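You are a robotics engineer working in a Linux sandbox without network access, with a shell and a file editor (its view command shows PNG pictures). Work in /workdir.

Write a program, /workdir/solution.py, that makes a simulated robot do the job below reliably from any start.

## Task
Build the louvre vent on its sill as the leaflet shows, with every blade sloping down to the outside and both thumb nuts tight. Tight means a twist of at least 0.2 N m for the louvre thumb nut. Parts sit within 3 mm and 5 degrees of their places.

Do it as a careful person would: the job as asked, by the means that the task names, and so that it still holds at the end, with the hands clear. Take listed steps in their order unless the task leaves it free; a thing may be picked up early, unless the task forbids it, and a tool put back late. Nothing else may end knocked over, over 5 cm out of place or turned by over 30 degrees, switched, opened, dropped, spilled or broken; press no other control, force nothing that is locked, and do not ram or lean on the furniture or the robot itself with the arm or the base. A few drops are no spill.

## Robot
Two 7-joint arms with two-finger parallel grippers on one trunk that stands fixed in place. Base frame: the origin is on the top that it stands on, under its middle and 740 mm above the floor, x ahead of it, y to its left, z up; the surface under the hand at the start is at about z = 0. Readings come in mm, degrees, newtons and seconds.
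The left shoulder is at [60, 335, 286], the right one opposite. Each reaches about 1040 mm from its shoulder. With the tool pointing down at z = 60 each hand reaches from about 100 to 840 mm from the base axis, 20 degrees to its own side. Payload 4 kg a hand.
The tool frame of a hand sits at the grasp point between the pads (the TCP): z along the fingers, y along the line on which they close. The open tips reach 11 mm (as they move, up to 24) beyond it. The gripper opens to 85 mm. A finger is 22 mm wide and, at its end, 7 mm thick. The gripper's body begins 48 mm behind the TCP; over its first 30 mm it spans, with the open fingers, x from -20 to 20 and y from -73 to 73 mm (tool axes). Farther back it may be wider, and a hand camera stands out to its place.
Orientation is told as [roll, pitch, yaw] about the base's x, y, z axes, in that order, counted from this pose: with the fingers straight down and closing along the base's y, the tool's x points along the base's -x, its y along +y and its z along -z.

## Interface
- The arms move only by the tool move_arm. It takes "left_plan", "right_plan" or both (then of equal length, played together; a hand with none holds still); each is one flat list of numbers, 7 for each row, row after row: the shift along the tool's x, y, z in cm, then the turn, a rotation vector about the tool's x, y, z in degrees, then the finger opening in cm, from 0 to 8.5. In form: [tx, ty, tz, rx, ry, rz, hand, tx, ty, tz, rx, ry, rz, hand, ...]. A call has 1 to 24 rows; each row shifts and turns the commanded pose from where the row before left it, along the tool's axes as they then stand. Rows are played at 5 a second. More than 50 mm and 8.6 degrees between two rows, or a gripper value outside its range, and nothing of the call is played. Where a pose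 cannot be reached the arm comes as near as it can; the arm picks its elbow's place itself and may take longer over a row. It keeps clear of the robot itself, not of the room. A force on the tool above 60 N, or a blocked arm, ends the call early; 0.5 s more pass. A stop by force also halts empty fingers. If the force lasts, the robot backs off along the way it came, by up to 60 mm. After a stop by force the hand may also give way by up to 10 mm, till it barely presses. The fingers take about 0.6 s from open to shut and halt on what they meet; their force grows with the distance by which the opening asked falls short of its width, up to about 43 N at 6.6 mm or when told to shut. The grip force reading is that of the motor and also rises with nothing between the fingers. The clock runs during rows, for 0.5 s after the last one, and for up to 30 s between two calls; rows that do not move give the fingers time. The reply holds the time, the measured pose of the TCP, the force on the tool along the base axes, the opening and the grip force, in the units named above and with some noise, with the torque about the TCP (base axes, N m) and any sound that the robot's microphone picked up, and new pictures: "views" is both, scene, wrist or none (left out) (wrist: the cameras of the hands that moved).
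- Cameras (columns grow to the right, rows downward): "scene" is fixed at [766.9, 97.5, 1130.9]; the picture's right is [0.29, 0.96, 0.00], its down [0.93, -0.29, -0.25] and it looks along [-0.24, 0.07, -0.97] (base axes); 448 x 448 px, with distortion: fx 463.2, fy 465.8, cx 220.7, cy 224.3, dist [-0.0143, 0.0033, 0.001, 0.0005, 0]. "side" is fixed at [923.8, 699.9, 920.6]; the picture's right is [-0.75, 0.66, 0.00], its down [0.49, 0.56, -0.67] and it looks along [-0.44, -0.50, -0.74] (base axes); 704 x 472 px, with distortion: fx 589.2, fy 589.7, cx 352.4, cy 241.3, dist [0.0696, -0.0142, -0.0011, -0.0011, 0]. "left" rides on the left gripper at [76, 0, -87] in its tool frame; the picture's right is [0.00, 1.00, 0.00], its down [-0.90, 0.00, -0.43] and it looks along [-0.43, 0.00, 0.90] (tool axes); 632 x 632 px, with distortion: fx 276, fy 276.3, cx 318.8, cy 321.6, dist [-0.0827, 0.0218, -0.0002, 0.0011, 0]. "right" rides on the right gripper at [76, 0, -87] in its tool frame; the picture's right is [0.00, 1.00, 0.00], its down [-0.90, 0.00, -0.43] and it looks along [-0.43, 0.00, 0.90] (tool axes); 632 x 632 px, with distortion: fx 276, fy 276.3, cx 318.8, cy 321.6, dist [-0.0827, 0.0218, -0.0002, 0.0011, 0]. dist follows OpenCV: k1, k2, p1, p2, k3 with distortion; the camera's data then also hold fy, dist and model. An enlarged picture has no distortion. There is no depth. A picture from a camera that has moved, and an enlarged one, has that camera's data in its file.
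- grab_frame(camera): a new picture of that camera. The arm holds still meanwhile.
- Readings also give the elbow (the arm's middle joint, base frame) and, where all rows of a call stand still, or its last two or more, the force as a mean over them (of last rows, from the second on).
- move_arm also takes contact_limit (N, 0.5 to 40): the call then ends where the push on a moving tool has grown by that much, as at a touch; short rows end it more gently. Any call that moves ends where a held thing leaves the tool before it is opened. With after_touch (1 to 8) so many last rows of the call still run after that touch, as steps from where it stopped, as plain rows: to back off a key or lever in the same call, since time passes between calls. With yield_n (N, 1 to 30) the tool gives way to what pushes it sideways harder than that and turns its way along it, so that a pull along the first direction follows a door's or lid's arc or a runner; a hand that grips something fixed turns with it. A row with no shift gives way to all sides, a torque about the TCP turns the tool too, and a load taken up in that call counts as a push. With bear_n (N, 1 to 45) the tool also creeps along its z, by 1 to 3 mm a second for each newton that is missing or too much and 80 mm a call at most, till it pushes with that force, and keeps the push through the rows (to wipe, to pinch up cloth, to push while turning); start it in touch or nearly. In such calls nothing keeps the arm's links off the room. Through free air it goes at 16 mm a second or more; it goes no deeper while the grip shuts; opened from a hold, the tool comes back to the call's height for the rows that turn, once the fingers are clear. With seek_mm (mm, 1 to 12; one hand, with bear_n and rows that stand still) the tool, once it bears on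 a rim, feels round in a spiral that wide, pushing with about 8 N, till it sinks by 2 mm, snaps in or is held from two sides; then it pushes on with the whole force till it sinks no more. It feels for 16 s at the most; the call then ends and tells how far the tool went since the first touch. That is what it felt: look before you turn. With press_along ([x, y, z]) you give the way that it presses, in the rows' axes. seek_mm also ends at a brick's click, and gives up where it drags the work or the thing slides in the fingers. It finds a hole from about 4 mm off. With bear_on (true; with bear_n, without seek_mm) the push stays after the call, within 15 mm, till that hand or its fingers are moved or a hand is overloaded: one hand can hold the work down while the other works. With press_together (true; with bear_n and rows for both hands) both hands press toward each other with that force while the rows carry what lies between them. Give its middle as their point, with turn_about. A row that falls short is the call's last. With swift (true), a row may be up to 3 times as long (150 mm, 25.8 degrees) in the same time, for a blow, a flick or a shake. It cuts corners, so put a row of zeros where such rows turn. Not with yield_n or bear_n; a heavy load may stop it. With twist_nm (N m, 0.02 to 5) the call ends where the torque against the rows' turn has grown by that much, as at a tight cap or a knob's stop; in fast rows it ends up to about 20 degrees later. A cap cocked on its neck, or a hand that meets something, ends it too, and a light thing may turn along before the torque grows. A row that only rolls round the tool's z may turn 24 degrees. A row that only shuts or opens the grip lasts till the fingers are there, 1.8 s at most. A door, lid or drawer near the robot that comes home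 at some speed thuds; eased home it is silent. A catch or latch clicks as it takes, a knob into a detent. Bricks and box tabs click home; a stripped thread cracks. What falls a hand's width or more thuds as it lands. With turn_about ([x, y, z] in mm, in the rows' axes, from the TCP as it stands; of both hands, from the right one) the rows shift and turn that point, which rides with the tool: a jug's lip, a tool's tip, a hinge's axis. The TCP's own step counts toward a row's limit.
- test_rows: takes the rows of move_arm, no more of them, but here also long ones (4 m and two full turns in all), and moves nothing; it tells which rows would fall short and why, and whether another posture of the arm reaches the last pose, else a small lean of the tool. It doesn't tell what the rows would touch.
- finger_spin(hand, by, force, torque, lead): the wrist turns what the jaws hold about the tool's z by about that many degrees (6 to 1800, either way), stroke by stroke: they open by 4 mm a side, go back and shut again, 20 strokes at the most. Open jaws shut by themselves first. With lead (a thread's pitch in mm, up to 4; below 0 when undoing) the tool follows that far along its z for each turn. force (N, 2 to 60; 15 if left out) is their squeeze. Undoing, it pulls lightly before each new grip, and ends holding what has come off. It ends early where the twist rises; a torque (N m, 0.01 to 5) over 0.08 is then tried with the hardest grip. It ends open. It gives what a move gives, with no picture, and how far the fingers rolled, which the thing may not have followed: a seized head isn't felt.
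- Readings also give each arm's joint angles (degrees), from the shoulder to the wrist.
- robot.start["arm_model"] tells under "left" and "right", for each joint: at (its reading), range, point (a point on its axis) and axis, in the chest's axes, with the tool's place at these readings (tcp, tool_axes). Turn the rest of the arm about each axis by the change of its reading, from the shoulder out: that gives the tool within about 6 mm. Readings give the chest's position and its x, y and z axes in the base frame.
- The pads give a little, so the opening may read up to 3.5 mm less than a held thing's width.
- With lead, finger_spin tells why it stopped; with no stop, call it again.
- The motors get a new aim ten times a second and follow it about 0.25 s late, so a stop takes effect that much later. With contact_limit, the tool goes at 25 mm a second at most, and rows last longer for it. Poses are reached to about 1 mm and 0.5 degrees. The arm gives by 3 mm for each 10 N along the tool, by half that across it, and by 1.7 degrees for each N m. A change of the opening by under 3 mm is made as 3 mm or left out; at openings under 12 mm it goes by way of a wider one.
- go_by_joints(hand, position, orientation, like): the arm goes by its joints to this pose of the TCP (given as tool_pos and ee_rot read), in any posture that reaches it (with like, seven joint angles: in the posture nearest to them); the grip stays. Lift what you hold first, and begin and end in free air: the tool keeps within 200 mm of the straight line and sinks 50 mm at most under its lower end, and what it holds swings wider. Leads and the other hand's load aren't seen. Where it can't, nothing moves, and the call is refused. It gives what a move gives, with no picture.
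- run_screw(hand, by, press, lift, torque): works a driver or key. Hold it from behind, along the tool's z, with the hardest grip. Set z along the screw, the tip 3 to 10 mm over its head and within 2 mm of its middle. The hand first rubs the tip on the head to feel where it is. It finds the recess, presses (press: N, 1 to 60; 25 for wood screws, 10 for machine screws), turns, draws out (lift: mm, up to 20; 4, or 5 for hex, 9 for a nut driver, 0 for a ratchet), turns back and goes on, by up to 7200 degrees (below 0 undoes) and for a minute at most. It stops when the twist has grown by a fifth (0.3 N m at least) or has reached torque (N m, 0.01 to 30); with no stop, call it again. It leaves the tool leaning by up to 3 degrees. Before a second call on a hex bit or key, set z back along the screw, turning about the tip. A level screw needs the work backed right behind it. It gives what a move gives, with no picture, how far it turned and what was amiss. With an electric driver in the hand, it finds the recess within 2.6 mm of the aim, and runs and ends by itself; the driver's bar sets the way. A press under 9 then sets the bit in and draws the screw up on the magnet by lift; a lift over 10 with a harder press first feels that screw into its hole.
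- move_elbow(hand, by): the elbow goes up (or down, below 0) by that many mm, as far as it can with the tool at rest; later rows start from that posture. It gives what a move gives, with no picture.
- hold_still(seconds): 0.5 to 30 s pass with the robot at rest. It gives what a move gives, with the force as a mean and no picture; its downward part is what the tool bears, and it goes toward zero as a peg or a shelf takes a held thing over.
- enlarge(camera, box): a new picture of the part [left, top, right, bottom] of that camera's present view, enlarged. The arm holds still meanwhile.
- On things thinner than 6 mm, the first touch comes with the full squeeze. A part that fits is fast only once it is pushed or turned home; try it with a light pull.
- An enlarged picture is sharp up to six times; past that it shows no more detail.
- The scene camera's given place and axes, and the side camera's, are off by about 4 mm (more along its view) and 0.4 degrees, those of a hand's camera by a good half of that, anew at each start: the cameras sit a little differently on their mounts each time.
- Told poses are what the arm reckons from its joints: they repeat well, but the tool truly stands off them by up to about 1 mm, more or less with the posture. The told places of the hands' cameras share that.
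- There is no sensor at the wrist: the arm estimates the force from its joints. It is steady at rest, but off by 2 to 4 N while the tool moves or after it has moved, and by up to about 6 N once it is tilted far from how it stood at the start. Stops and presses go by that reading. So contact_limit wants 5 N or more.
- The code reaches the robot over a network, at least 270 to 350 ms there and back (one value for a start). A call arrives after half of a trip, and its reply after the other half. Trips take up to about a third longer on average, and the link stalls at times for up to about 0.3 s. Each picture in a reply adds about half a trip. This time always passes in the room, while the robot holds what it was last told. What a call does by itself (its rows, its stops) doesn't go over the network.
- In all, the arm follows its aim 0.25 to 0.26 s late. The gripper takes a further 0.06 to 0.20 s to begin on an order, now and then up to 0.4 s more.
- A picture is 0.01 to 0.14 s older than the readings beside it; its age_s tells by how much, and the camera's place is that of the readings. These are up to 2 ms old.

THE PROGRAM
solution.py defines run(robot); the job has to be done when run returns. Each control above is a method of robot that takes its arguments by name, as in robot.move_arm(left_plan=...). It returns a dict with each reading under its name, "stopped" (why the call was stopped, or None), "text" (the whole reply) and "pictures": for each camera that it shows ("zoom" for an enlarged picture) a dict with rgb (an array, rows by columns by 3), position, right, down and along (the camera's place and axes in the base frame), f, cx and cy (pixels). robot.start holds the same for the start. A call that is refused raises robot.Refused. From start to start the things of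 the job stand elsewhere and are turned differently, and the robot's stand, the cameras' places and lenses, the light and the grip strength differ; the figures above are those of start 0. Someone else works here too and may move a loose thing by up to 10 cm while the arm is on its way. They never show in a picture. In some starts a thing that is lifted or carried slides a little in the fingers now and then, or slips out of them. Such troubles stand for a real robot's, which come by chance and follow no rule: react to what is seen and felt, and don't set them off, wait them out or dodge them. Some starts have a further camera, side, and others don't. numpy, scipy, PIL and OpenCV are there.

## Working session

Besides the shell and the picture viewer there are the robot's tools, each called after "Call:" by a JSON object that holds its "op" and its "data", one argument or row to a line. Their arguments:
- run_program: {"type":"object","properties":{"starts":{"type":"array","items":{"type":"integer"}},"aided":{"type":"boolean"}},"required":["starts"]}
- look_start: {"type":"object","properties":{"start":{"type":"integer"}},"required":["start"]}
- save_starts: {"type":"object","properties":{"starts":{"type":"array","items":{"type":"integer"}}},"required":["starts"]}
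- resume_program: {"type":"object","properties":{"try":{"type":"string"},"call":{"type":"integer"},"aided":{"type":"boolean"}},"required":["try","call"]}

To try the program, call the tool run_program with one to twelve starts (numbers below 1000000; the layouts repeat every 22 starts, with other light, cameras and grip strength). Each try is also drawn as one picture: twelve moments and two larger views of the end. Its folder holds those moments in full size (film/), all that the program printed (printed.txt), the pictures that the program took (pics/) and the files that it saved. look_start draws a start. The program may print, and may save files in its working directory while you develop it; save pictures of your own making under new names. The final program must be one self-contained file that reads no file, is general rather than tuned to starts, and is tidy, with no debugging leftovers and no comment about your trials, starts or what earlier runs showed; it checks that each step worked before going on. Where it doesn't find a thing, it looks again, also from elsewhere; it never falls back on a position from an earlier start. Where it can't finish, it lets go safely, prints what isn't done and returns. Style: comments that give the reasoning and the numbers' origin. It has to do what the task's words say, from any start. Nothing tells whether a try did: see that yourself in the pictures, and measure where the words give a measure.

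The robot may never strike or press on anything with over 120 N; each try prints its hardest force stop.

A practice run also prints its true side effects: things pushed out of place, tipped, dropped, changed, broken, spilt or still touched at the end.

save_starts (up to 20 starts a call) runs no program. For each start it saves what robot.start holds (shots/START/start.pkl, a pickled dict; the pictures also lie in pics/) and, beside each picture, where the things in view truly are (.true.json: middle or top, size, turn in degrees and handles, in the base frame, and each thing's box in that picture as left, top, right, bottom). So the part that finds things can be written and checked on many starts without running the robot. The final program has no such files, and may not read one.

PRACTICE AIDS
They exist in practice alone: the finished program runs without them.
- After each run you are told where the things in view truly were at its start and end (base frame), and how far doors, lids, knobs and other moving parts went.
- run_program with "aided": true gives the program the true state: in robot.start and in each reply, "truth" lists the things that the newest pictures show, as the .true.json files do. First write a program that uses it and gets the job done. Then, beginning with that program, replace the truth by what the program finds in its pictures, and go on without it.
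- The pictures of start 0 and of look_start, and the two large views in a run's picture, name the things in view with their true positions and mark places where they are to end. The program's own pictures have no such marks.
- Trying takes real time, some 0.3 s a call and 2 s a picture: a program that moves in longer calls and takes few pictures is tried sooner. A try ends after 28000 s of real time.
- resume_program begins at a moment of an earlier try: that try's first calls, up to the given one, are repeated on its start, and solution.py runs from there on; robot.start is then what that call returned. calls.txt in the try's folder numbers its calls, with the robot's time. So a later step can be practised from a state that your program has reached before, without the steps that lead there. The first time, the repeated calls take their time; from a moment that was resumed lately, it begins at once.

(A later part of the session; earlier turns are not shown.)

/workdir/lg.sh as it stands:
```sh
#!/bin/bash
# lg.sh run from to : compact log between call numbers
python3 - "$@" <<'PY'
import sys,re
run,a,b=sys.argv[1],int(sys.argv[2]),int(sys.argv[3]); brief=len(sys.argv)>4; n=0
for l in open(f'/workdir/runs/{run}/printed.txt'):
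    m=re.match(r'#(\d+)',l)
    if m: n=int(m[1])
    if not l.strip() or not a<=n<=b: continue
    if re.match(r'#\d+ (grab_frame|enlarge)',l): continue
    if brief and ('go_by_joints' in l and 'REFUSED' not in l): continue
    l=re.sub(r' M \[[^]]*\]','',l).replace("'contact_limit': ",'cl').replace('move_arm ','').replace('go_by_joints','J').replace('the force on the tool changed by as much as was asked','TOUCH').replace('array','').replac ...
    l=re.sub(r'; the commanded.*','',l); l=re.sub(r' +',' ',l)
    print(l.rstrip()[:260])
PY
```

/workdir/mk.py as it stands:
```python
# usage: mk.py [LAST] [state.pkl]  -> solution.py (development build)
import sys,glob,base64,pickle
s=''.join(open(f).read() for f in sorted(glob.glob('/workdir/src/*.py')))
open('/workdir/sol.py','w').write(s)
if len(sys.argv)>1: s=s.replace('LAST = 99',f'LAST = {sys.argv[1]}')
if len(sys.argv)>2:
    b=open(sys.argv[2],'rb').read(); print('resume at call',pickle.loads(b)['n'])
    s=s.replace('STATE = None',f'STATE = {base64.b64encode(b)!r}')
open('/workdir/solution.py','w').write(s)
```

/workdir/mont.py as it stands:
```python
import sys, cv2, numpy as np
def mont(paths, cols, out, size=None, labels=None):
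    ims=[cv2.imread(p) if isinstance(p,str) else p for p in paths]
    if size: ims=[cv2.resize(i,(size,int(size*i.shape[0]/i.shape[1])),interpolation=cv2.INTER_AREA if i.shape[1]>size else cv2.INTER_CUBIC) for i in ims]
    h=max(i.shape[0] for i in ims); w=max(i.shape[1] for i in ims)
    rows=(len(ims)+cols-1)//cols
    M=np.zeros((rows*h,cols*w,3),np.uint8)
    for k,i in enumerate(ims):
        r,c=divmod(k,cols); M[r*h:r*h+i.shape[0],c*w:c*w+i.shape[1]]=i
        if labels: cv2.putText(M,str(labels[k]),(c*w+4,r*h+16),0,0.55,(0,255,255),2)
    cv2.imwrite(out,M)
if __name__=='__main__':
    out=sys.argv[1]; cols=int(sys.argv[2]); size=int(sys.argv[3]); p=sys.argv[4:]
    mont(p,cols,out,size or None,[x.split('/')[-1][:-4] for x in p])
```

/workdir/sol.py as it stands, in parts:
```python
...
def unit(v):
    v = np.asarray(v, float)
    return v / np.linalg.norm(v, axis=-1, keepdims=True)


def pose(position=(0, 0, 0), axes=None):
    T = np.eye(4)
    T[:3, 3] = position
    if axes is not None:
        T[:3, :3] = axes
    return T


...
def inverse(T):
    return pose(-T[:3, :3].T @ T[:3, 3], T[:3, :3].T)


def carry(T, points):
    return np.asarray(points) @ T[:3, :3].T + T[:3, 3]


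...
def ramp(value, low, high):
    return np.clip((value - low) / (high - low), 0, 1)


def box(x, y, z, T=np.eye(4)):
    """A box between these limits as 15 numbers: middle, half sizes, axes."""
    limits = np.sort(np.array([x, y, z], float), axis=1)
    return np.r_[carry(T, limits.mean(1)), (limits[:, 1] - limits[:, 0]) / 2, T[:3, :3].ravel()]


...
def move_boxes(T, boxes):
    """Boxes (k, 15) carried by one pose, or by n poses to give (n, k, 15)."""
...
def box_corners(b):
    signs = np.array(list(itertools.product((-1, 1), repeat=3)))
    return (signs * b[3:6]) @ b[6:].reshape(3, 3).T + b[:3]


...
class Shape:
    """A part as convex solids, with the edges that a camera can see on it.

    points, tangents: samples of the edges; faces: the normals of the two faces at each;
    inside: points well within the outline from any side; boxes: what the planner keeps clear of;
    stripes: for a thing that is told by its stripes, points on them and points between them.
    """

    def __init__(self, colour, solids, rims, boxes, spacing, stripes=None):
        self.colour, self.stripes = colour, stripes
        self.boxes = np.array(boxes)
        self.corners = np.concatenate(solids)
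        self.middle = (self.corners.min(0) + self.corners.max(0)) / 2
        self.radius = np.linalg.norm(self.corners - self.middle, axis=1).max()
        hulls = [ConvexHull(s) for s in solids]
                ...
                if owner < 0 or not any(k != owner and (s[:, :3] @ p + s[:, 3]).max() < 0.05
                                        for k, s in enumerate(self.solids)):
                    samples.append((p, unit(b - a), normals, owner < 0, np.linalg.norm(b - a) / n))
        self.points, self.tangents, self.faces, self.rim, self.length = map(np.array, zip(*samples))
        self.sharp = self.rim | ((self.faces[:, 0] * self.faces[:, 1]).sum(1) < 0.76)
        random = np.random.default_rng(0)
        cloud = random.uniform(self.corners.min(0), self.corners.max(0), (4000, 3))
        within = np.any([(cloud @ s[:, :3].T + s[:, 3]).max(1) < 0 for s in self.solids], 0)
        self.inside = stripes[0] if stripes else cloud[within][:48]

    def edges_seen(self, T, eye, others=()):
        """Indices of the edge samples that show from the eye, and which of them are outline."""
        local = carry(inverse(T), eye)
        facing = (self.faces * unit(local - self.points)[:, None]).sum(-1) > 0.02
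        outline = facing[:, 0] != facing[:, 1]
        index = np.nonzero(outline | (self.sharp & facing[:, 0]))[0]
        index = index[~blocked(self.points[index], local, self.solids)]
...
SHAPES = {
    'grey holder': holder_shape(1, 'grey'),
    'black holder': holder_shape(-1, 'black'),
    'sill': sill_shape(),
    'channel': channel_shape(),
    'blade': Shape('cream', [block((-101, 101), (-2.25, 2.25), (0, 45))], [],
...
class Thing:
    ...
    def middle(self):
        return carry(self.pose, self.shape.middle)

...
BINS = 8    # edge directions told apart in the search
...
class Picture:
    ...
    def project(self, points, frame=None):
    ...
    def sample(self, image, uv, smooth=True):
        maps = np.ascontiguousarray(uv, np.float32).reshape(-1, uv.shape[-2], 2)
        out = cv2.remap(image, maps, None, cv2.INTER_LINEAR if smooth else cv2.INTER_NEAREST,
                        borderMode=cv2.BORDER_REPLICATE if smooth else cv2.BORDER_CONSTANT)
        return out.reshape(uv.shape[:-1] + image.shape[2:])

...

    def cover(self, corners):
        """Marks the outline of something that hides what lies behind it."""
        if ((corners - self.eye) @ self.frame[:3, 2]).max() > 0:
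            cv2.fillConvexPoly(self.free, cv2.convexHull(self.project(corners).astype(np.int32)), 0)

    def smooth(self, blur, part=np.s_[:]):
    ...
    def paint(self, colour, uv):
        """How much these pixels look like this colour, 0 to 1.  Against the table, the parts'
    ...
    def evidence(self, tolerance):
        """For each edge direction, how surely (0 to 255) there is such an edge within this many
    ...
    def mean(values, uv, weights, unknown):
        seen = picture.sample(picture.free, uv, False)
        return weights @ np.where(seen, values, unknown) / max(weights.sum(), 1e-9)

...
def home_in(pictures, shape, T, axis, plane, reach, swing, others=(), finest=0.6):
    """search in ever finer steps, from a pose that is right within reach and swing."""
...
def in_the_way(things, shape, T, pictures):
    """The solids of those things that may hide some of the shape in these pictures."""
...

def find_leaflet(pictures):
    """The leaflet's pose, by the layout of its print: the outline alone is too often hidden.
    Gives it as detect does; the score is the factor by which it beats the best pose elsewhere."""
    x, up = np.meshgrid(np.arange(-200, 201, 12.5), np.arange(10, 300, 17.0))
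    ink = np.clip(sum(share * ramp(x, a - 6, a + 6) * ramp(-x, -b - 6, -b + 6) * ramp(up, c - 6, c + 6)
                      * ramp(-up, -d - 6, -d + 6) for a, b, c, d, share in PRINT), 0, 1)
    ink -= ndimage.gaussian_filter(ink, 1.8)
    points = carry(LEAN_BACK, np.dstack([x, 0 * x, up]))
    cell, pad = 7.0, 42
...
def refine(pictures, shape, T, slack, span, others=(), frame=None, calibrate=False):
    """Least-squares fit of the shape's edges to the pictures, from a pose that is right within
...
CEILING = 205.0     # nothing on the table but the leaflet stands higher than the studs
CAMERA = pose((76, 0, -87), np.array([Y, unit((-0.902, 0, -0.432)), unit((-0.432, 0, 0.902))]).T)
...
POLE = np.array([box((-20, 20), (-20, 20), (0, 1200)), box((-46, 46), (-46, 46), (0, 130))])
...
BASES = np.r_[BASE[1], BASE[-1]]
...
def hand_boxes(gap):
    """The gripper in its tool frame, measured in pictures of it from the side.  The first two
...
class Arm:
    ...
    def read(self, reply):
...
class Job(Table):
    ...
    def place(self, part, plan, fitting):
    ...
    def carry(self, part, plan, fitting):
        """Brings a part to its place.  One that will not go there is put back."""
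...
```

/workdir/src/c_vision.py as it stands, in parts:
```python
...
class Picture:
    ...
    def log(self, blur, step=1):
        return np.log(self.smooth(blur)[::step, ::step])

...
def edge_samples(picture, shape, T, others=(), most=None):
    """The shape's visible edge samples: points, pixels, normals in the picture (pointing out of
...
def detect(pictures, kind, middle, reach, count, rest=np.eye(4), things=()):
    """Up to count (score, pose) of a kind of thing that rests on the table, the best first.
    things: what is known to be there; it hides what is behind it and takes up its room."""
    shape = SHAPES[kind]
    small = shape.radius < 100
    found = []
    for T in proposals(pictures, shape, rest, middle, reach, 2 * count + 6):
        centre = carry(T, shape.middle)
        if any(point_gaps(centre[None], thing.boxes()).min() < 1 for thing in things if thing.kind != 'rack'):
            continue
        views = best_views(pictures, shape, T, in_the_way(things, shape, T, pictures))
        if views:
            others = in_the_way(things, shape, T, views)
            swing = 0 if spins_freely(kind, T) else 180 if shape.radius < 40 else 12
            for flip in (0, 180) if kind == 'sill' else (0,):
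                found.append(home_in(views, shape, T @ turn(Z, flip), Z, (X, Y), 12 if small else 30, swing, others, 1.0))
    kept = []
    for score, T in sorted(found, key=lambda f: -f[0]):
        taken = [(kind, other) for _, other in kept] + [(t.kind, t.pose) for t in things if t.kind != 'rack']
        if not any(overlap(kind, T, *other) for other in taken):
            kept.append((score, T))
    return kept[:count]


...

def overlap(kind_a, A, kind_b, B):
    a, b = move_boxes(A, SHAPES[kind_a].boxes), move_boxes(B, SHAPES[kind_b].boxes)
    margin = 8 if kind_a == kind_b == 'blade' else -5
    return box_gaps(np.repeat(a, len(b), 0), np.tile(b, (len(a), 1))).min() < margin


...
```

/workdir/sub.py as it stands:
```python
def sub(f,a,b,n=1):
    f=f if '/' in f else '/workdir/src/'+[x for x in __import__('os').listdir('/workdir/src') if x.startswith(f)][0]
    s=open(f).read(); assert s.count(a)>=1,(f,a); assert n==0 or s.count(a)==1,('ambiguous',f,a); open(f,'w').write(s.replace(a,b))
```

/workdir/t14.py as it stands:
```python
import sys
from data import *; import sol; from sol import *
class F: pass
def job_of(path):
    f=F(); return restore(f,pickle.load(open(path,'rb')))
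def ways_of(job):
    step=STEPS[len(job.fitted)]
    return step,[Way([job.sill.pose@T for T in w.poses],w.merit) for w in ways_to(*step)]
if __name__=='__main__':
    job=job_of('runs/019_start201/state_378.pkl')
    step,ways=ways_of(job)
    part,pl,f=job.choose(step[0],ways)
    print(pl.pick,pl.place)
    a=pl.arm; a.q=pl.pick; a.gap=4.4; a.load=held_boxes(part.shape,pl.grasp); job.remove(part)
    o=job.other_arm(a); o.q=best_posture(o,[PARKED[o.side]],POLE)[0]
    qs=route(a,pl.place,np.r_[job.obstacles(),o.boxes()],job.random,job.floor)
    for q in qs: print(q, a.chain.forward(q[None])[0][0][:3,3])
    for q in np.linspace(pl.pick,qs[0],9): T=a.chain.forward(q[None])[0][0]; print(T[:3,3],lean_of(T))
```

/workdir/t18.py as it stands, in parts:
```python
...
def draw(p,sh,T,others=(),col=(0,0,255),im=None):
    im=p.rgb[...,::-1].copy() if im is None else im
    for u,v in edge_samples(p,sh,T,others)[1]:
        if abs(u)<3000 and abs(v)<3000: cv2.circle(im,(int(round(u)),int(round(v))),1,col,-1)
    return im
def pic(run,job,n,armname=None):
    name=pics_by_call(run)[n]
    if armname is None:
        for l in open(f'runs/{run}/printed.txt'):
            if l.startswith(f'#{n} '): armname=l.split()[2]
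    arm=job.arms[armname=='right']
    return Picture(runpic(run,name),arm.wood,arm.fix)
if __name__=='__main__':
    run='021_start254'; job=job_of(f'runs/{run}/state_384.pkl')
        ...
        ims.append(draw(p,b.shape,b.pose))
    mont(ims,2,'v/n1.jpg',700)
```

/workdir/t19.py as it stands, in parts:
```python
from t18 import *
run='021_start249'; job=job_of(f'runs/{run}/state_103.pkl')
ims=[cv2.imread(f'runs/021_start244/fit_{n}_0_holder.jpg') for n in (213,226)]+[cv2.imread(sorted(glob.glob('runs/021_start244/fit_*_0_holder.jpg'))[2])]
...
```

```bash
cd /workdir && python3 - <<'EOF'
from sub import sub
sub('b_','''        self.inside = stripes[0] if stripes else cloud[within][:48]
''','''        self.inside = stripes[0] if stripes else cloud[within][:48]
        self.lumps = solids
        hull = ConvexHull(self.corners)
        facets = hull.points[hull.simplices]
        areas = np.linalg.norm(np.cross(facets[:, 1] - facets[:, 0], facets[:, 2] - facets[:, 0]), axis=1)
        chosen = np.searchsorted(np.cumsum(areas) / areas.sum(), (np.arange(64) + 0.5) / 64)
        self.skin = (random.dirichlet((1, 1, 1), 64)[:, None] @ facets[chosen])[:, 0], hull.equations[chosen, :3]
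''')
sub('b_','''    stripes: for a thing that is told by its stripes, points on them and points between them.
''','''    skin: points spread evenly over its convex hull, with their normals; lumps: the solids' corners;
    stripes: for a thing that is told by its stripes, points on them and points between them.
''')
sub('c_','''def find_leaflet(pictures):''','''class Clues:
    """What a picture says for (up to 0.6) or against (down to -0.4) a part being at each pixel.
    Where a known thing could hide the part, or pass for it, it says nothing."""

    def __init__(self, picture, colour, things):
        self.picture = picture
        hides, passes = 1 - picture.free, 1 - picture.free
        for thing in things:
            for lump in thing.shape.lumps if thing.kind != 'rack' else ():
                outline = picture.outline(carry(thing.pose, lump))
                alike = thing.kind == 'leaflet' or {thing.shape.colour, colour} in ({colour}, {'grey', 'black'})
                for mask in (hides, passes) if alike else (hides,):
                    cv2.fillConvexPoly(mask, outline, 1)
                    cv2.polylines(mask, [outline], True, 1, max(3, round(3 * picture.scale(thing.middle()))))
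        pixels = np.dstack(np.meshgrid(*map(np.arange, picture.size)))
        self.colour = np.float32(np.maximum(picture.paint(colour, pixels) - 0.4, hides - 1.0) * (1 - passes))
        self.open = 1 - passes

    def rate(self, shape, axes, middles, tolerance):
        """How well the shape accounts for the picture in each of many poses, right within tolerance."""
        picture, scale = self.picture, self.picture.scale(middles[0])
        eyes = ((picture.eye - middles)[:, None] @ axes) + shape.middle

        def pixels(points):
            return picture.project((points - shape.middle) @ axes.swapaxes(1, 2) + middles[:, None])

        # The fill counts by the area that it covers, so it is best where it covers all there is.
        points, normals = shape.skin
        colour = cv2.GaussianBlur(self.colour, (0, 0), max(0.5 * tolerance * scale, 0.5))
        fill = 4 * (np.maximum((unit(eyes - points) * normals).sum(-1), 0) * picture.sample(colour, pixels(points), False)).mean(1)
        some = np.nonzero(shape.sharp)[0]
        some = some[np.linspace(0, len(some) - 1, 64).astype(int)]
        shown = (((eyes - shape.points[some])[:, :, None] * shape.faces[some]).sum(-1) > 0).any(-1)
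        uv = pixels(shape.points[some])
        along = pixels(shape.points[some] + shape.tangents[some]) - uv
        maps, step = picture.evidence(tolerance * scale)
        bins = np.round(np.arctan2(-along[..., 0], along[..., 1]) * BINS / np.pi).astype(int) % BINS
        cell = np.clip(np.rint(uv / step).astype(int), 0, np.array(maps.shape[:0:-1]) - 1)
        edges = (maps[bins, cell[..., 1], cell[..., 0]] / 255 - 0.3) * shown * picture.sample(self.open, uv, False)
        return fill + 1.5 * edges.mean(1)


def patches(clues, middle, reach, count):
    """The places, on the table or above it, where the pictures agree on colour that nothing known
    accounts for; the plainest first."""
    steps = np.arange(-reach, reach, 7.0)
    grid = np.stack(np.meshgrid(middle[0] + steps, middle[1] + steps, np.arange(3, CEILING + 20, 9), indexing='ij'), -1)
    votes = np.zeros(grid.shape[:3], np.float32)
    for clue in clues:
        for k in range(grid.shape[2]):
            votes[..., k] += clue.picture.sample(clue.colour, clue.picture.project(grid[:, :, k]), False)
    votes = ndimage.gaussian_filter(votes, 0.7) - grid[..., 2] / 1000
    peaks = np.argwhere((votes >= ndimage.maximum_filter(votes, (15, 15, 15))) & (votes > 0.3))
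    return [grid[tuple(p)] for p in sorted(peaks, key=lambda p: -votes[tuple(p)])[:count]]


def find_askew(pictures, clues, shape, place, things, random):
    """Score and pose of a part that lies anyhow, with some of it at this place.  Random poses
    are bred: the best are kept and varied, ever more finely."""
    size = np.ptp(shape.corners, axis=0) / 2
    arms = np.sqrt((size ** 2).sum() - size ** 2)   # how far it reaches out from each of its axes
    axes = Rotation.random(4000, random).as_matrix()
    middles = place + (axes @ (random.uniform(-1, 1, (4000, 3, 1)) * size[:, None]))[..., 0] + random.normal(0, 4, (4000, 3))
    for tolerance in np.repeat([6, 4, 2.7, 1.8, 1.2], 5):
        lowest = middles[:, 2] - np.abs(axes[:, 2]) @ size
        middles[:, 2] -= np.minimum(lowest + 0.2 * size.min(), 0)
        scores = sum(clue.rate(shape, axes, middles, tolerance) for clue in clues)
        best = np.argsort(-scores)[:round(12 * tolerance)]
        parents = np.r_[best, random.choice(best, 700)]
        change = random.normal(0, 1, (len(parents), 6)) * (random.random((len(parents), 6)) < 0.5)
        change *= tolerance * np.exp(random.normal(0, 0.8, (len(parents), 1)))
        # A part looks much the same after a quarter or half turn, so some are turned that far.
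        flips = Rotation.create_group('O')[random.integers(24, size=len(parents)) * (random.random(len(parents)) < 0.15)]
        turns = (flips * Rotation.from_rotvec(change[:, 3:] / arms)).as_matrix()
        change[:len(best)], turns[:len(best)] = 0, np.eye(3)
        middles = middles[parents] + (axes[parents] @ (change[:, :3] * np.sqrt(size / size.min()))[..., None])[..., 0]
        axes = axes[parents] @ turns
    T = pose(middles[0], axes[0]) @ pose(-shape.middle)
    others = in_the_way(things, shape, T, pictures)
    T = refine(pictures, shape, T, np.r_[3, 3, 3, np.degrees(3 / arms)], 3, others)[0]
    return home_in(pictures, shape, T, Z, (X, Y), 1, 0, others)


def find_leaflet(pictures):''')
sub('c_','''    def cover(self, corners):
        """Marks the outline of something that hides what lies behind it."""
        if ((corners - self.eye) @ self.frame[:3, 2]).max() > 0:
            cv2.fillConvexPoly(self.free, cv2.convexHull(self.project(corners).astype(np.int32)), 0)
''','''    def outline(self, corners):
        ahead = ((corners - self.eye) @ self.frame[:3, 2]).max() > 0
        return cv2.convexHull((self.project(corners) if ahead else np.zeros((1, 2))).astype(np.int32))

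    def cover(self, corners):
        """Marks the outline of something that hides what lies behind it."""
        cv2.fillConvexPoly(self.free, self.outline(corners), 0)
''')
EOF
python3 mk.py; python3 -c "
from scipy.spatial.transform import Rotation; import scipy; print(scipy.__version__, Rotation.create_group('O')[0].as_rotvec(), [k for k in range(24) if Rotation.create_group('O')[k].magnitude()<1e-6])"
./lg.sh 021_start254 413 453 | grep -v " J " | cut -c1-200; grep -n "grab_frame\|enlarge" runs/021_start254/printed.txt | awk -F'[#: ]' '$3>412 && $3<455 {printf "%s:%s:%s ", $3,$4,$5}'; ls runs/021_start254/*.pkl | tail -8
```

```text
1.16.1 [3.14159265 0.         0.        ] [3]
 frame 0.87 [-0.62 0.23 -0.31 0.03 0.06 0.04]
 seated blade 0.21 0.56 [-3.84 -0.24 -1.88 3.53 1.85 0.62]
setback: the blade is not seen in its place
=== fitted 11 at call 413
 seated blade 0.34 0.5 [-0.67 2.05 0.67 2.84 -2.65 -0.72]
 hunt blade []
 hunt blade [(0.11,([-118.,-172., 2.])),(0.11,([919.,413., 2.]))]
=== fitted 11 at call 453
setback: no blade is to be found
=== fitted 11 at call 453
413:grab_frame:left 416:enlarge:left 418:enlarge:left 420:enlarge:left 422:grab_frame:left 424:grab_frame:left 427:grab_frame:left 429:grab_frame:left 431:grab_frame:left 433:grab_frame:left 435:grab_frame:left 437:grab_frame:left 439:grab_frame:left 443:grab_frame:right 445:grab_frame:right 447:grab_frame:right 449:grab_frame:right 451:grab_frame:right 453:grab_frame:right runs/021_start254/state_308.pkl
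runs/021_start254/state_347.pkl
runs/021_start254/state_384.pkl
runs/021_start254/state_413.pkl
runs/021_start254/state_453.pkl
runs/021_start254/state_494.pkl
runs/021_start254/state_535.pkl
runs/021_start254/state_576.pkl
```

```bash
cd /workdir && python3 - <<'EOF'
from sub import sub
sub('c_','''    axes = Rotation.random(4000, random).as_matrix()
''','''    quarters = Rotation.create_group('O')
    quarters = quarters[np.argsort(quarters.magnitude())]
    axes = Rotation.random(4000, random).as_matrix()
''')
sub('c_','''Rotation.create_group('O')[random.integers(24''','''quarters[random.integers(24''')
EOF
python3 mk.py; cat > t20.py <<'EOF'
from t18 import *
import time
def covered(run,job,n,gap=40):
    p=pic(run,job,n)
    tool=p.told@inverse(CAMERA)
    for b in move_boxes(tool,hand_boxes(gap)[:7]): p.cover(box_corners(b))
    for b in np.r_[BASES,POLE[1:],[box((-20,20),(-20,20),(z,z+100)) for z in range(0,800,100)]]: p.cover(box_corners(b))
    return p
def trial(run,job,ns,kind,middle,reach,ims,gap=21,count=2,things=None):
    things=job.things if things is None else things
    P=[covered(run,job,n,gap) for n in ns]; sh=SHAPES[kind]; t=time.time()
    C=[Clues(p,sh.colour,things) for p in P]
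    pl=patches(C,middle,reach,count); print(run,kind,ns,'patches',[x.round().tolist() for x in pl],round(time.time()-t,1))
    best=(-1,None)
    for x in pl:
        t=time.time(); s,T=find_askew(P,C,sh,x,things,job.random); print('   ',round(s,2),carry(T,sh.middle).round(1),T[:3,0].round(2),T[:3,2].round(2),round(time.time()-t,1))
        best=max(best,(s,T),key=lambda f:f[0])
    if best[1] is not None and ims is not None: ims+= [draw(p,sh,best[1]) for p in P[:3]]
    return C,best
if __name__=='__main__':
    ims=[]
    run='021_start254'; job=job_of(f'runs/{run}/state_413.pkl')
    C,_=trial(run,job,(422,424,427),'blade',(350,170),260,ims)
    ims+=[np.dstack([np.uint8(255*(c.colour+0.4))]*3) for c in C]
    trial(run,job,(416,418,420),'blade',(350,170),100,None)
    run='021_start249'; job=job_of(f'runs/{run}/state_103.pkl')
    trial(run,job,(106,108,111),'blade',(290,10),260,ims)
    mont(ims,3,'v/n1.jpg',490)
EOF
python3 t20.py
```

```text
021_start254 blade (422, 424, 427) patches [[601.0, 225.0, 48.0], [118.0, 120.0, 3.0]] 0.1
    0.15 [559.4 188.7 128. ] [ 0.5   0.47 -0.73] [-0.84  0.03 -0.55] 1.6
    0.15 [172.8 151.7   7.2] [-1.   -0.05 -0.02] [-0.04  0.96 -0.26] 1.4
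021_start254 blade (416, 418, 420) patches [[376.0, 266.0, 21.0]] 0.0
    0.17 [372.8 161.7 115.6] [-0.01 -0.99  0.16] [-0.25  0.16  0.96] 1.5
021_start249 blade (106, 108, 111) patches [[394.0, -152.0, 3.0], [275.0, -166.0, 147.0]] 0.1
    0.17 [ 413.7 -139.1    2.3] [-0.72 -0.7   0.01] [ 0.69 -0.71  0.12] 1.6
    0.14 [ 426.2 -127.5    4.3] [-0.71 -0.71 -0.  ] [-0.66  0.66 -0.36] 1.4
```

View /workdir/v/n1.jpg

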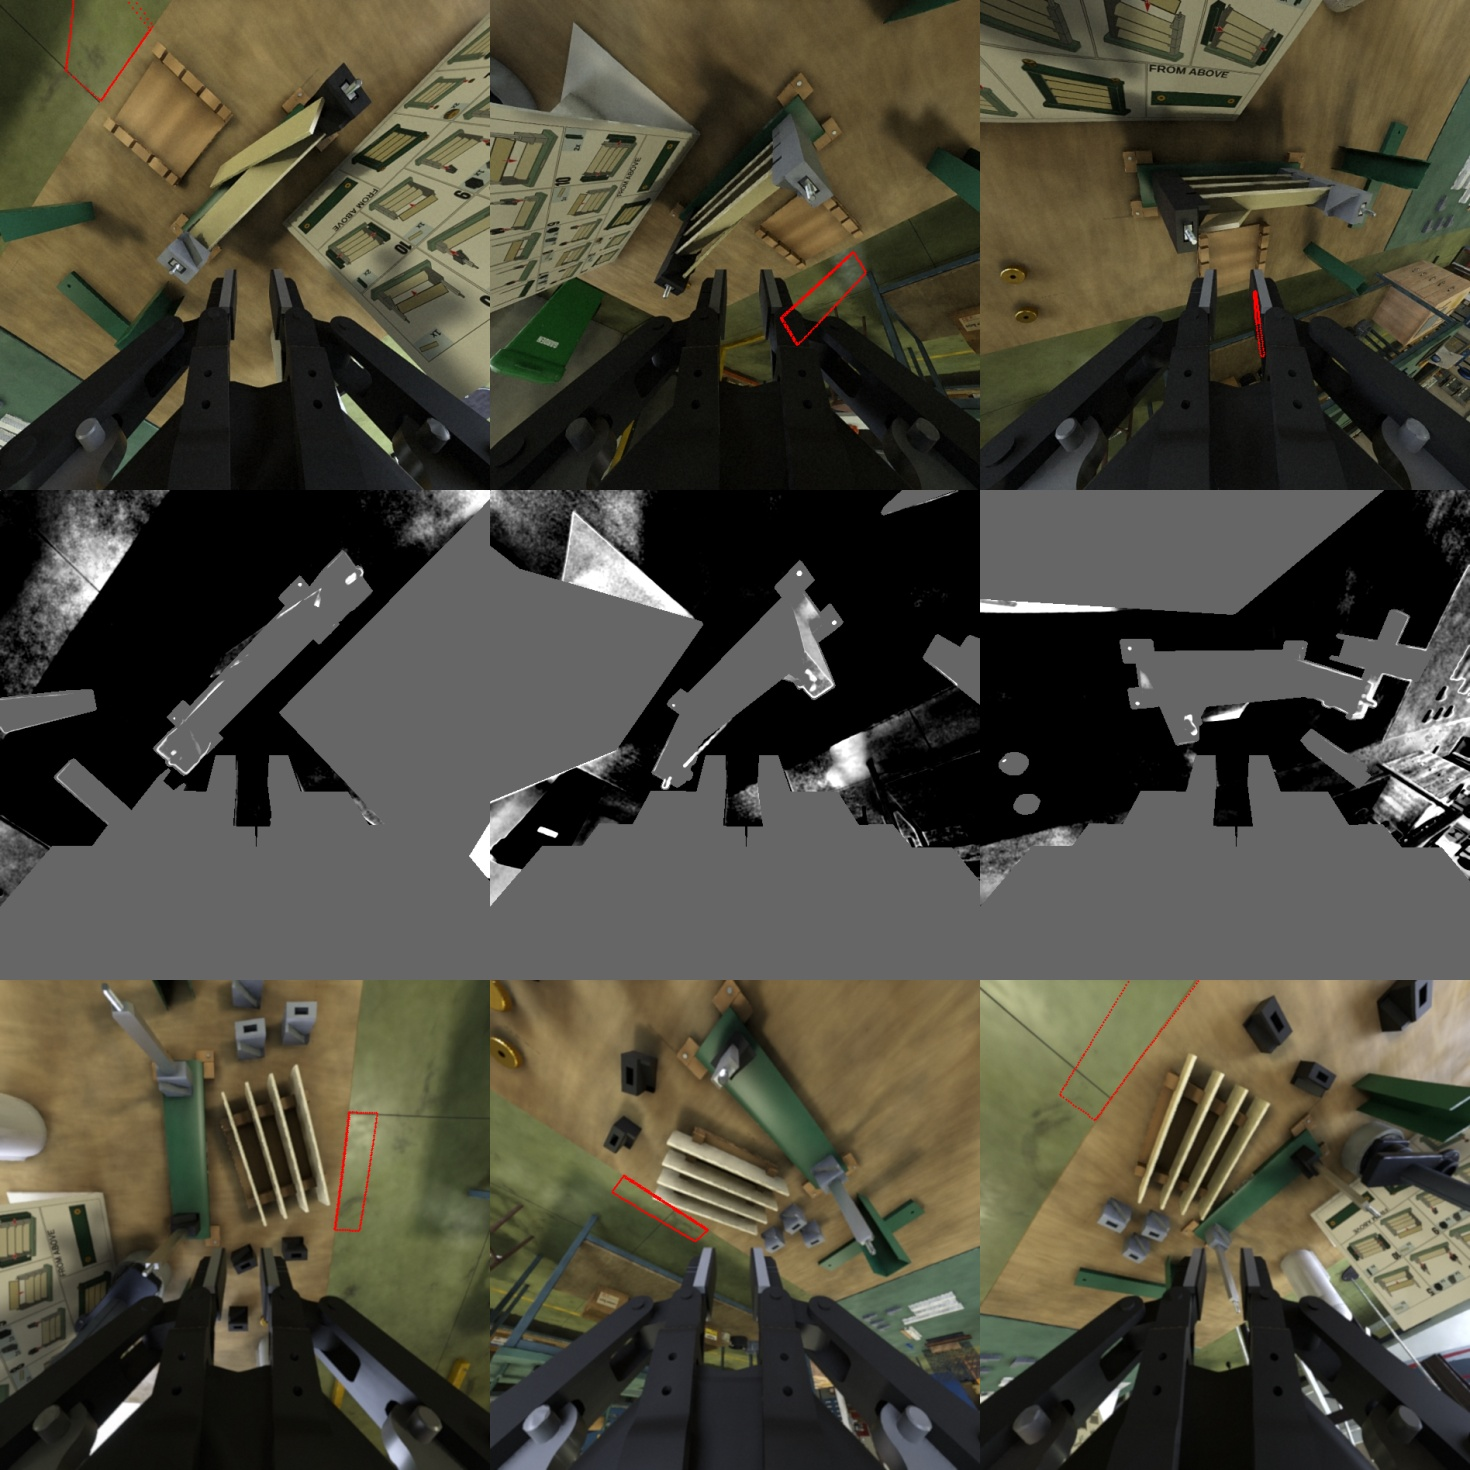

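```bash
cd /workdir && python3 - <<'EOF'
s=open('src/c_vision.py').read()
a=s.index('class Clues:'); b=s.index('def find_leaflet(')
new='''class Clues:
    """What a picture says for (above 0) or against a part being at each pixel.  Where a known thing
    could pass for the part it says nothing, and where one could hide it, nothing against it."""

    def __init__(self, picture, colour, things):
        self.picture = picture
        self.hides, alike, taken = (1 - picture.free for _ in range(3))
        for thing in (t for t in things if t.kind != 'rack'):
            width = max(2, round(1.5 * picture.scale(thing.middle())))
            masks = [self.hides, alike, taken]
            if thing.kind != 'leaflet':
                masks = masks[:1 + ({thing.shape.colour, colour} in ({colour}, {'grey', 'black'}))]
                points, uv, normals = edge_samples(picture, thing.shape, thing.pose, in_the_way(things, thing.shape, thing.pose, [picture]))[:3]
                along = normals[:, None, ::-1] * [[1, -1], [-1, 1]] * 2 * picture.scale(thing.middle())
                cv2.polylines(taken, np.int32(uv[:, None] + along + 0.5), False, 1, width + 1)
            for mask, lump in itertools.product(masks, thing.shape.lumps):
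                outline = picture.outline(carry(thing.pose, lump))
                cv2.fillConvexPoly(mask, outline, 1)
                cv2.polylines(mask, [outline], True, 1, 2 * width)
        pixels = np.dstack(np.meshgrid(*map(np.arange, picture.size)))
        self.colour = np.float32(np.maximum(picture.paint(colour, pixels) - 0.4, self.hides - 1.0) * (1 - alike))
        self.open = 1 - taken

    def edges(self, points, tangents, tolerance):
        """What it says about edges that run through these points, right within tolerance pixels."""
        picture = self.picture
        uv = picture.project(points)
        along = picture.project(points + tangents) - uv
        maps, step = picture.evidence(tolerance)
        bins = np.round(np.arctan2(-along[..., 0], along[..., 1]) * BINS / np.pi).astype(int) % BINS
        cell = np.clip(np.rint(uv / step).astype(int), 0, np.array(maps.shape[:0:-1]) - 1)
        said = maps[bins, cell[..., 1], cell[..., 0]] / 255 - 0.3
        return np.maximum(said, 0.2 * picture.sample(self.hides, uv, False) - 0.3) * picture.sample(self.open, uv, False)

    def rate(self, shape, axes, middles, tolerance):
        """How well the shape accounts for the picture in each of many poses, right within tolerance mm."""
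        picture, tolerance = self.picture, tolerance * self.picture.scale(middles.mean(0))
        eyes = (picture.eye - middles)[:, None] @ axes + shape.middle

        def placed(points):
            return (points - shape.middle) @ axes.swapaxes(1, 2) + middles[:, None]

        # The fill counts by the area that it covers, so it is best where it covers all there is.
        points, normals = shape.skin
        colour = picture.sample(cv2.GaussianBlur(self.colour, (0, 0), 0.5 * tolerance), picture.project(placed(points)), False)
        fill = 4 * (np.maximum((unit(eyes - points) * normals).sum(-1), 0) * colour).mean(1)
        some = np.nonzero(shape.sharp)[0]
        some = some[np.linspace(0, len(some) - 1, 64).astype(int)]
        shown = (((eyes - shape.points[some])[:, :, None] * shape.faces[some]).sum(-1) > 0).any(-1)
        edges = self.edges(placed(shape.points[some]), shape.tangents[some] @ axes.swapaxes(1, 2), tolerance)
        return 0.5 * fill + 2 * (edges * shown).mean(1)

    def segments(self):
        """The longest straight edges that nothing known accounts for, as rays (n, 2, 3) to their ends."""
        picture = self.picture
        grey = np.uint8(np.clip(110 * (picture.log(0.6).mean(2) - 3.2), 0, 255))
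        found = cv2.createLineSegmentDetector().detect(grey)[0]
        ends = np.zeros((1, 2, 2), np.float32) if found is None else found.reshape(-1, 2, 2)
        new = picture.sample(self.open, np.linspace(ends[:, 0], ends[:, 1], 12, axis=1), False).mean(1)
        ends = ends[np.argsort(-np.linalg.norm(ends[:, 1] - ends[:, 0], axis=1) * ramp(new, 0.3, 0.6))[:100]]
        xy = cv2.undistortPoints(((ends - picture.centre) / picture.focal).reshape(-1, 1, 2), np.eye(3),
                                 np.array(picture.dist if picture.dist is not None else np.zeros(5), float))
        return np.c_[xy[:, 0], np.ones(len(xy))].reshape(-1, 2, 3) @ picture.frame[:3, :3].T


def straight_edges(clues, middle, reach, longest, count):
    """Straight edges in space, (n, 2, 3), that no known thing accounts for.  Any two segments from
    two pictures give one; those are kept that all pictures bear out best."""
    lines = []
    for (eye, rays), (other, others) in itertools.permutations([(c.picture.eye, c.segments()) for c in clues], 2):
        normals = np.cross(others[:, 0], others[:, 1])
        depths = ((other - eye) @ normals.T) / (rays @ normals.T + 1e-12)
        lines.append((eye + depths[..., None] * rays[:, :, None]).swapaxes(1, 2).reshape(-1, 2, 3))
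    lines = np.concatenate(lines)
    lengths = np.linalg.norm(lines[:, 1] - lines[:, 0], axis=1)
    within = (np.abs(lines[..., 2] - 110) < 114) & (np.linalg.norm(lines[..., :2] - middle[:2], axis=-1) < reach)
    lines = lines[within.all(1) & (lengths > longest / 8) & (lengths < 1.1 * longest)]
    if not len(lines):
        return lines
    points, run = np.linspace(lines[:, 0], lines[:, 1], 12, axis=1), lines[:, 1] - lines[:, 0]
    said = sum(clue.edges(points, unit(run)[:, None], 1.4).mean(1) for clue in clues)
    return lines[np.argsort(-said * np.linalg.norm(run, axis=1) ** 0.5)[:count]]


def patches(clues, middle, reach, count):
    """The places, on the table or above it, where the pictures agree on colour that nothing known
    accounts for; the plainest first."""
    steps = np.arange(-reach, reach, 7.0)
    grid = np.stack(np.meshgrid(middle[0] + steps, middle[1] + steps, np.arange(3, CEILING + 20, 9), indexing='ij'), -1)
    votes = np.zeros(grid.shape[:3], np.float32)
    for clue in clues:
        for k in range(grid.shape[2]):
            votes[..., k] += clue.picture.sample(clue.colour, clue.picture.project(grid[:, :, k]), False)
    votes = ndimage.gaussian_filter(votes, 0.7) - grid[..., 2] / 1000
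    peaks = np.argwhere((votes >= ndimage.maximum_filter(votes, 11)) & (votes > 0.3))
    return [grid[tuple(p)] for p in sorted(peaks, key=lambda p: -votes[tuple(p)])[:count]]


def detect_askew(pictures, kind, middle, reach, things, random):
    """As detect, for a part that may lie anyhow and on other things.  Poses are drawn that put an
    edge of it on a straight edge, or its body on a patch of its colour; then they are bred: the
    best are kept and varied, ever more finely."""
    shape = SHAPES[kind]
    clues = [Clues(picture, shape.colour, things) for picture in pictures]
    size = np.ptp(shape.corners, axis=0) / 2
    arms = np.sqrt((size ** 2).sum() - size ** 2)   # how far it reaches out from each of its axes
    axes, middles = [], []
    for line in straight_edges(clues, middle, reach, 2 * size.max(), 40) if kind != 'nut' else ():
        k = random.choice(np.nonzero(shape.sharp)[0], 300)
        run = unit(line[1] - line[0]) * random.choice((-1, 1), (300, 1))
        # A half turn about the line midway between two directions takes the one to the other.
        turns = Rotation.from_rotvec(run * random.uniform(0, 2 * np.pi, (300, 1))) * Rotation.from_rotvec(
            np.pi * unit(run + shape.tangents[k] + 1e-9))
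        axes.append(turns.as_matrix())
        middles.append(line.mean(0) - turns.apply(shape.points[k] - shape.middle))
    for place in patches(clues, middle, reach, 4):
        turns = Rotation.random(1000, random)
        axes.append(turns.as_matrix())
        middles.append(place + turns.apply(random.uniform(-0.7, 0.7, (1000, 3)) * size))
    if not axes:
        return []
    axes, middles = np.concatenate(axes), np.concatenate(middles)
    quarters = Rotation.create_group('O')
    quarters = quarters[np.argsort(quarters.magnitude())]
    for tolerance in np.repeat([4.5, 3, 2, 1.3], 6):
        sunk = np.maximum(np.abs(axes[:, 2]) @ size - 0.3 * size.min() - middles[:, 2], 0)
        scores = np.concatenate([sum(clue.rate(shape, axes[k:k + 1200], middles[k:k + 1200], tolerance) for clue in clues)
                                 for k in range(0, len(axes), 1200)]) - sunk / 10
        # Up to six families are kept, each of poses with much the same ends.
        order, families = np.argsort(-scores), []
        while len(order) and len(families) < 6:
            reaches = np.abs(axes[order] * size).sum(2)
            kin = np.linalg.norm(np.c_[middles[order] - middles[order[0]], reaches - reaches[0]], axis=1) < 0.4 * shape.radius
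            families.append(order[kin][:8])
            order = order[~kin]
        best = np.concatenate(families)
        parents = np.r_[best, random.choice(best, 1100)]
        change = random.normal(0, 1, (len(parents), 6)) * (random.random((len(parents), 6)) < 0.5)
        change *= tolerance * np.exp(random.normal(-0.2, 0.8, (len(parents), 1)))
        # A part looks much the same after a quarter or half turn, so some are turned that far.
        flips = quarters[random.integers(24, size=len(parents)) * (random.random(len(parents)) < 0.15)]
        turns = (flips * Rotation.from_rotvec(change[:, 3:] / arms)).as_matrix()
        change[:len(best)], turns[:len(best)] = 0, np.eye(3)
        winners = [pose(middles[family[0]], axes[family[0]]) @ pose(-shape.middle) for family in families]
        middles = middles[parents] + (axes[parents] @ (change[:, :3] * np.sqrt(size / size.min()))[..., None])[..., 0]
        axes = axes[parents] @ turns
    found = []
    for T in winners:
        others = in_the_way(things, shape, T, pictures)
        T = refine(pictures, shape, T, np.r_[3, 3, 3, np.degrees(3 / arms)], 3, others)[0]
        if not any(overlap(kind, T, t.kind, t.pose, -5) for t in things if t.kind != 'rack'):
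            found.append(home_in(pictures, shape, T, Z, (X, Y), 1, 0, others))
    return sorted(found, key=lambda f: -f[0])


'''
s=s[:a]+new+s[b:]
s=s.replace('''def overlap(kind_a, A, kind_b, B):
    a, b = move_boxes(A, SHAPES[kind_a].boxes), move_boxes(B, SHAPES[kind_b].boxes)
    margin = 8 if kind_a == kind_b == 'blade' else -5
''','''def overlap(kind_a, A, kind_b, B, margin=-5):
    a, b = move_boxes(A, SHAPES[kind_a].boxes), move_boxes(B, SHAPES[kind_b].boxes)
''').replace("t.kind, t.pose, -5)","t.kind, t.pose)").replace("overlap(kind_a, A, kind_b, B, margin=-5)","overlap(kind_a, A, kind_b, B)").replace("(len(a), 1))).min() < margin","(len(a), 1))).min() < (-1.5 if kind_a == kind_b == 'blade' else -5)")
open('src/c_vision.py','w').write(s)
s=open('t20.py').read()
a=s.index('def trial'); 
s=s[:a]+'''def trial(run,job,ns,kind,middle,reach,ims,gap=21,things=None,lines=False):
    things=job.things if things is None else things
    P=[covered(run,job,n,gap) for n in ns]; sh=SHAPES[kind]; t=time.time()
    f=detect_askew(P,kind,np.array(middle,float),reach,things,job.random); print(run,kind,ns,round(time.time()-t,1),'s')
    for s,T in f[:3]: print('   ',round(s,2),carry(T,sh.middle).round(1),T[:3,0].round(2),T[:3,2].round(2))
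    if ims is not None:
        if lines:
            C=[Clues(p,sh.colour,things) for p in P]; L=straight_edges(C,np.array(middle,float),reach,np.ptp(sh.corners,axis=0).max(),40)
        for k,p in enumerate(P[:3]):
            im=p.rgb[...,::-1].copy()
            if lines:
                im[C[k].open==0]//=2
                for l in L: cv2.polylines(im,[np.int32(p.project(np.linspace(*l,5)))],False,(255,255,0),1)
            ims.append(draw(p,sh,f[0][1],im=im) if f else im)
    return f
if __name__=='__main__':
    ims=[]
    run='021_start254'; job=job_of(f'runs/{run}/state_413.pkl')
    trial(run,job,(422,424,427),'blade',(350,170),260,ims,lines=True)
    trial(run,job,(416,418,420),'blade',(350,170),200,ims,lines=True)
    run='021_start249'; job=job_of(f'runs/{run}/state_103.pkl')
    trial(run,job,(106,108,111),'blade',(290,10),260,ims,lines=True)
    mont(ims,3,'v/n1.jpg',490)
'''
open('t20.py','w').write(s)
EOF
python3 mk.py; python3 t20.py
```

```text
021_start254 blade (422, 424, 427) 3.8 s
    0.15 [536.2 261.5  82.6] [-0.71 -0.16  0.69] [ 0.12 -0.99 -0.11]
    0.13 [496.7 263.9 121.9] [-0.71 -0.19  0.68] [ 0.15 -0.98 -0.12]
    0.12 [561.5 251.6  57.1] [-0.14  0.98  0.17] [-0.7  -0.22  0.68]
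021_start254 blade (416, 418, 420) 3.6 s
    0.17 [370.8 133.4 107.7] [ 0.01 -1.   -0.03] [-0.11 -0.03  0.99]
    0.13 [367.9 178.8 118.3] [ 0.2   0.64 -0.74] [ 0.05 -0.76 -0.65]
021_start249 blade (106, 108, 111) 3.8 s
    0.6 [289.6   8.8  30.4] [-0.45 -0.9  -0.  ] [-0. -0.  1.]
    0.39 [270.8 -28.1  30.3] [0.45 0.89 0.  ] [-0.  0. -1.]
    0.37 [293.2  16.1  58.5] [ 0.42  0.85 -0.32] [-0.13 -0.3  -0.95]
```

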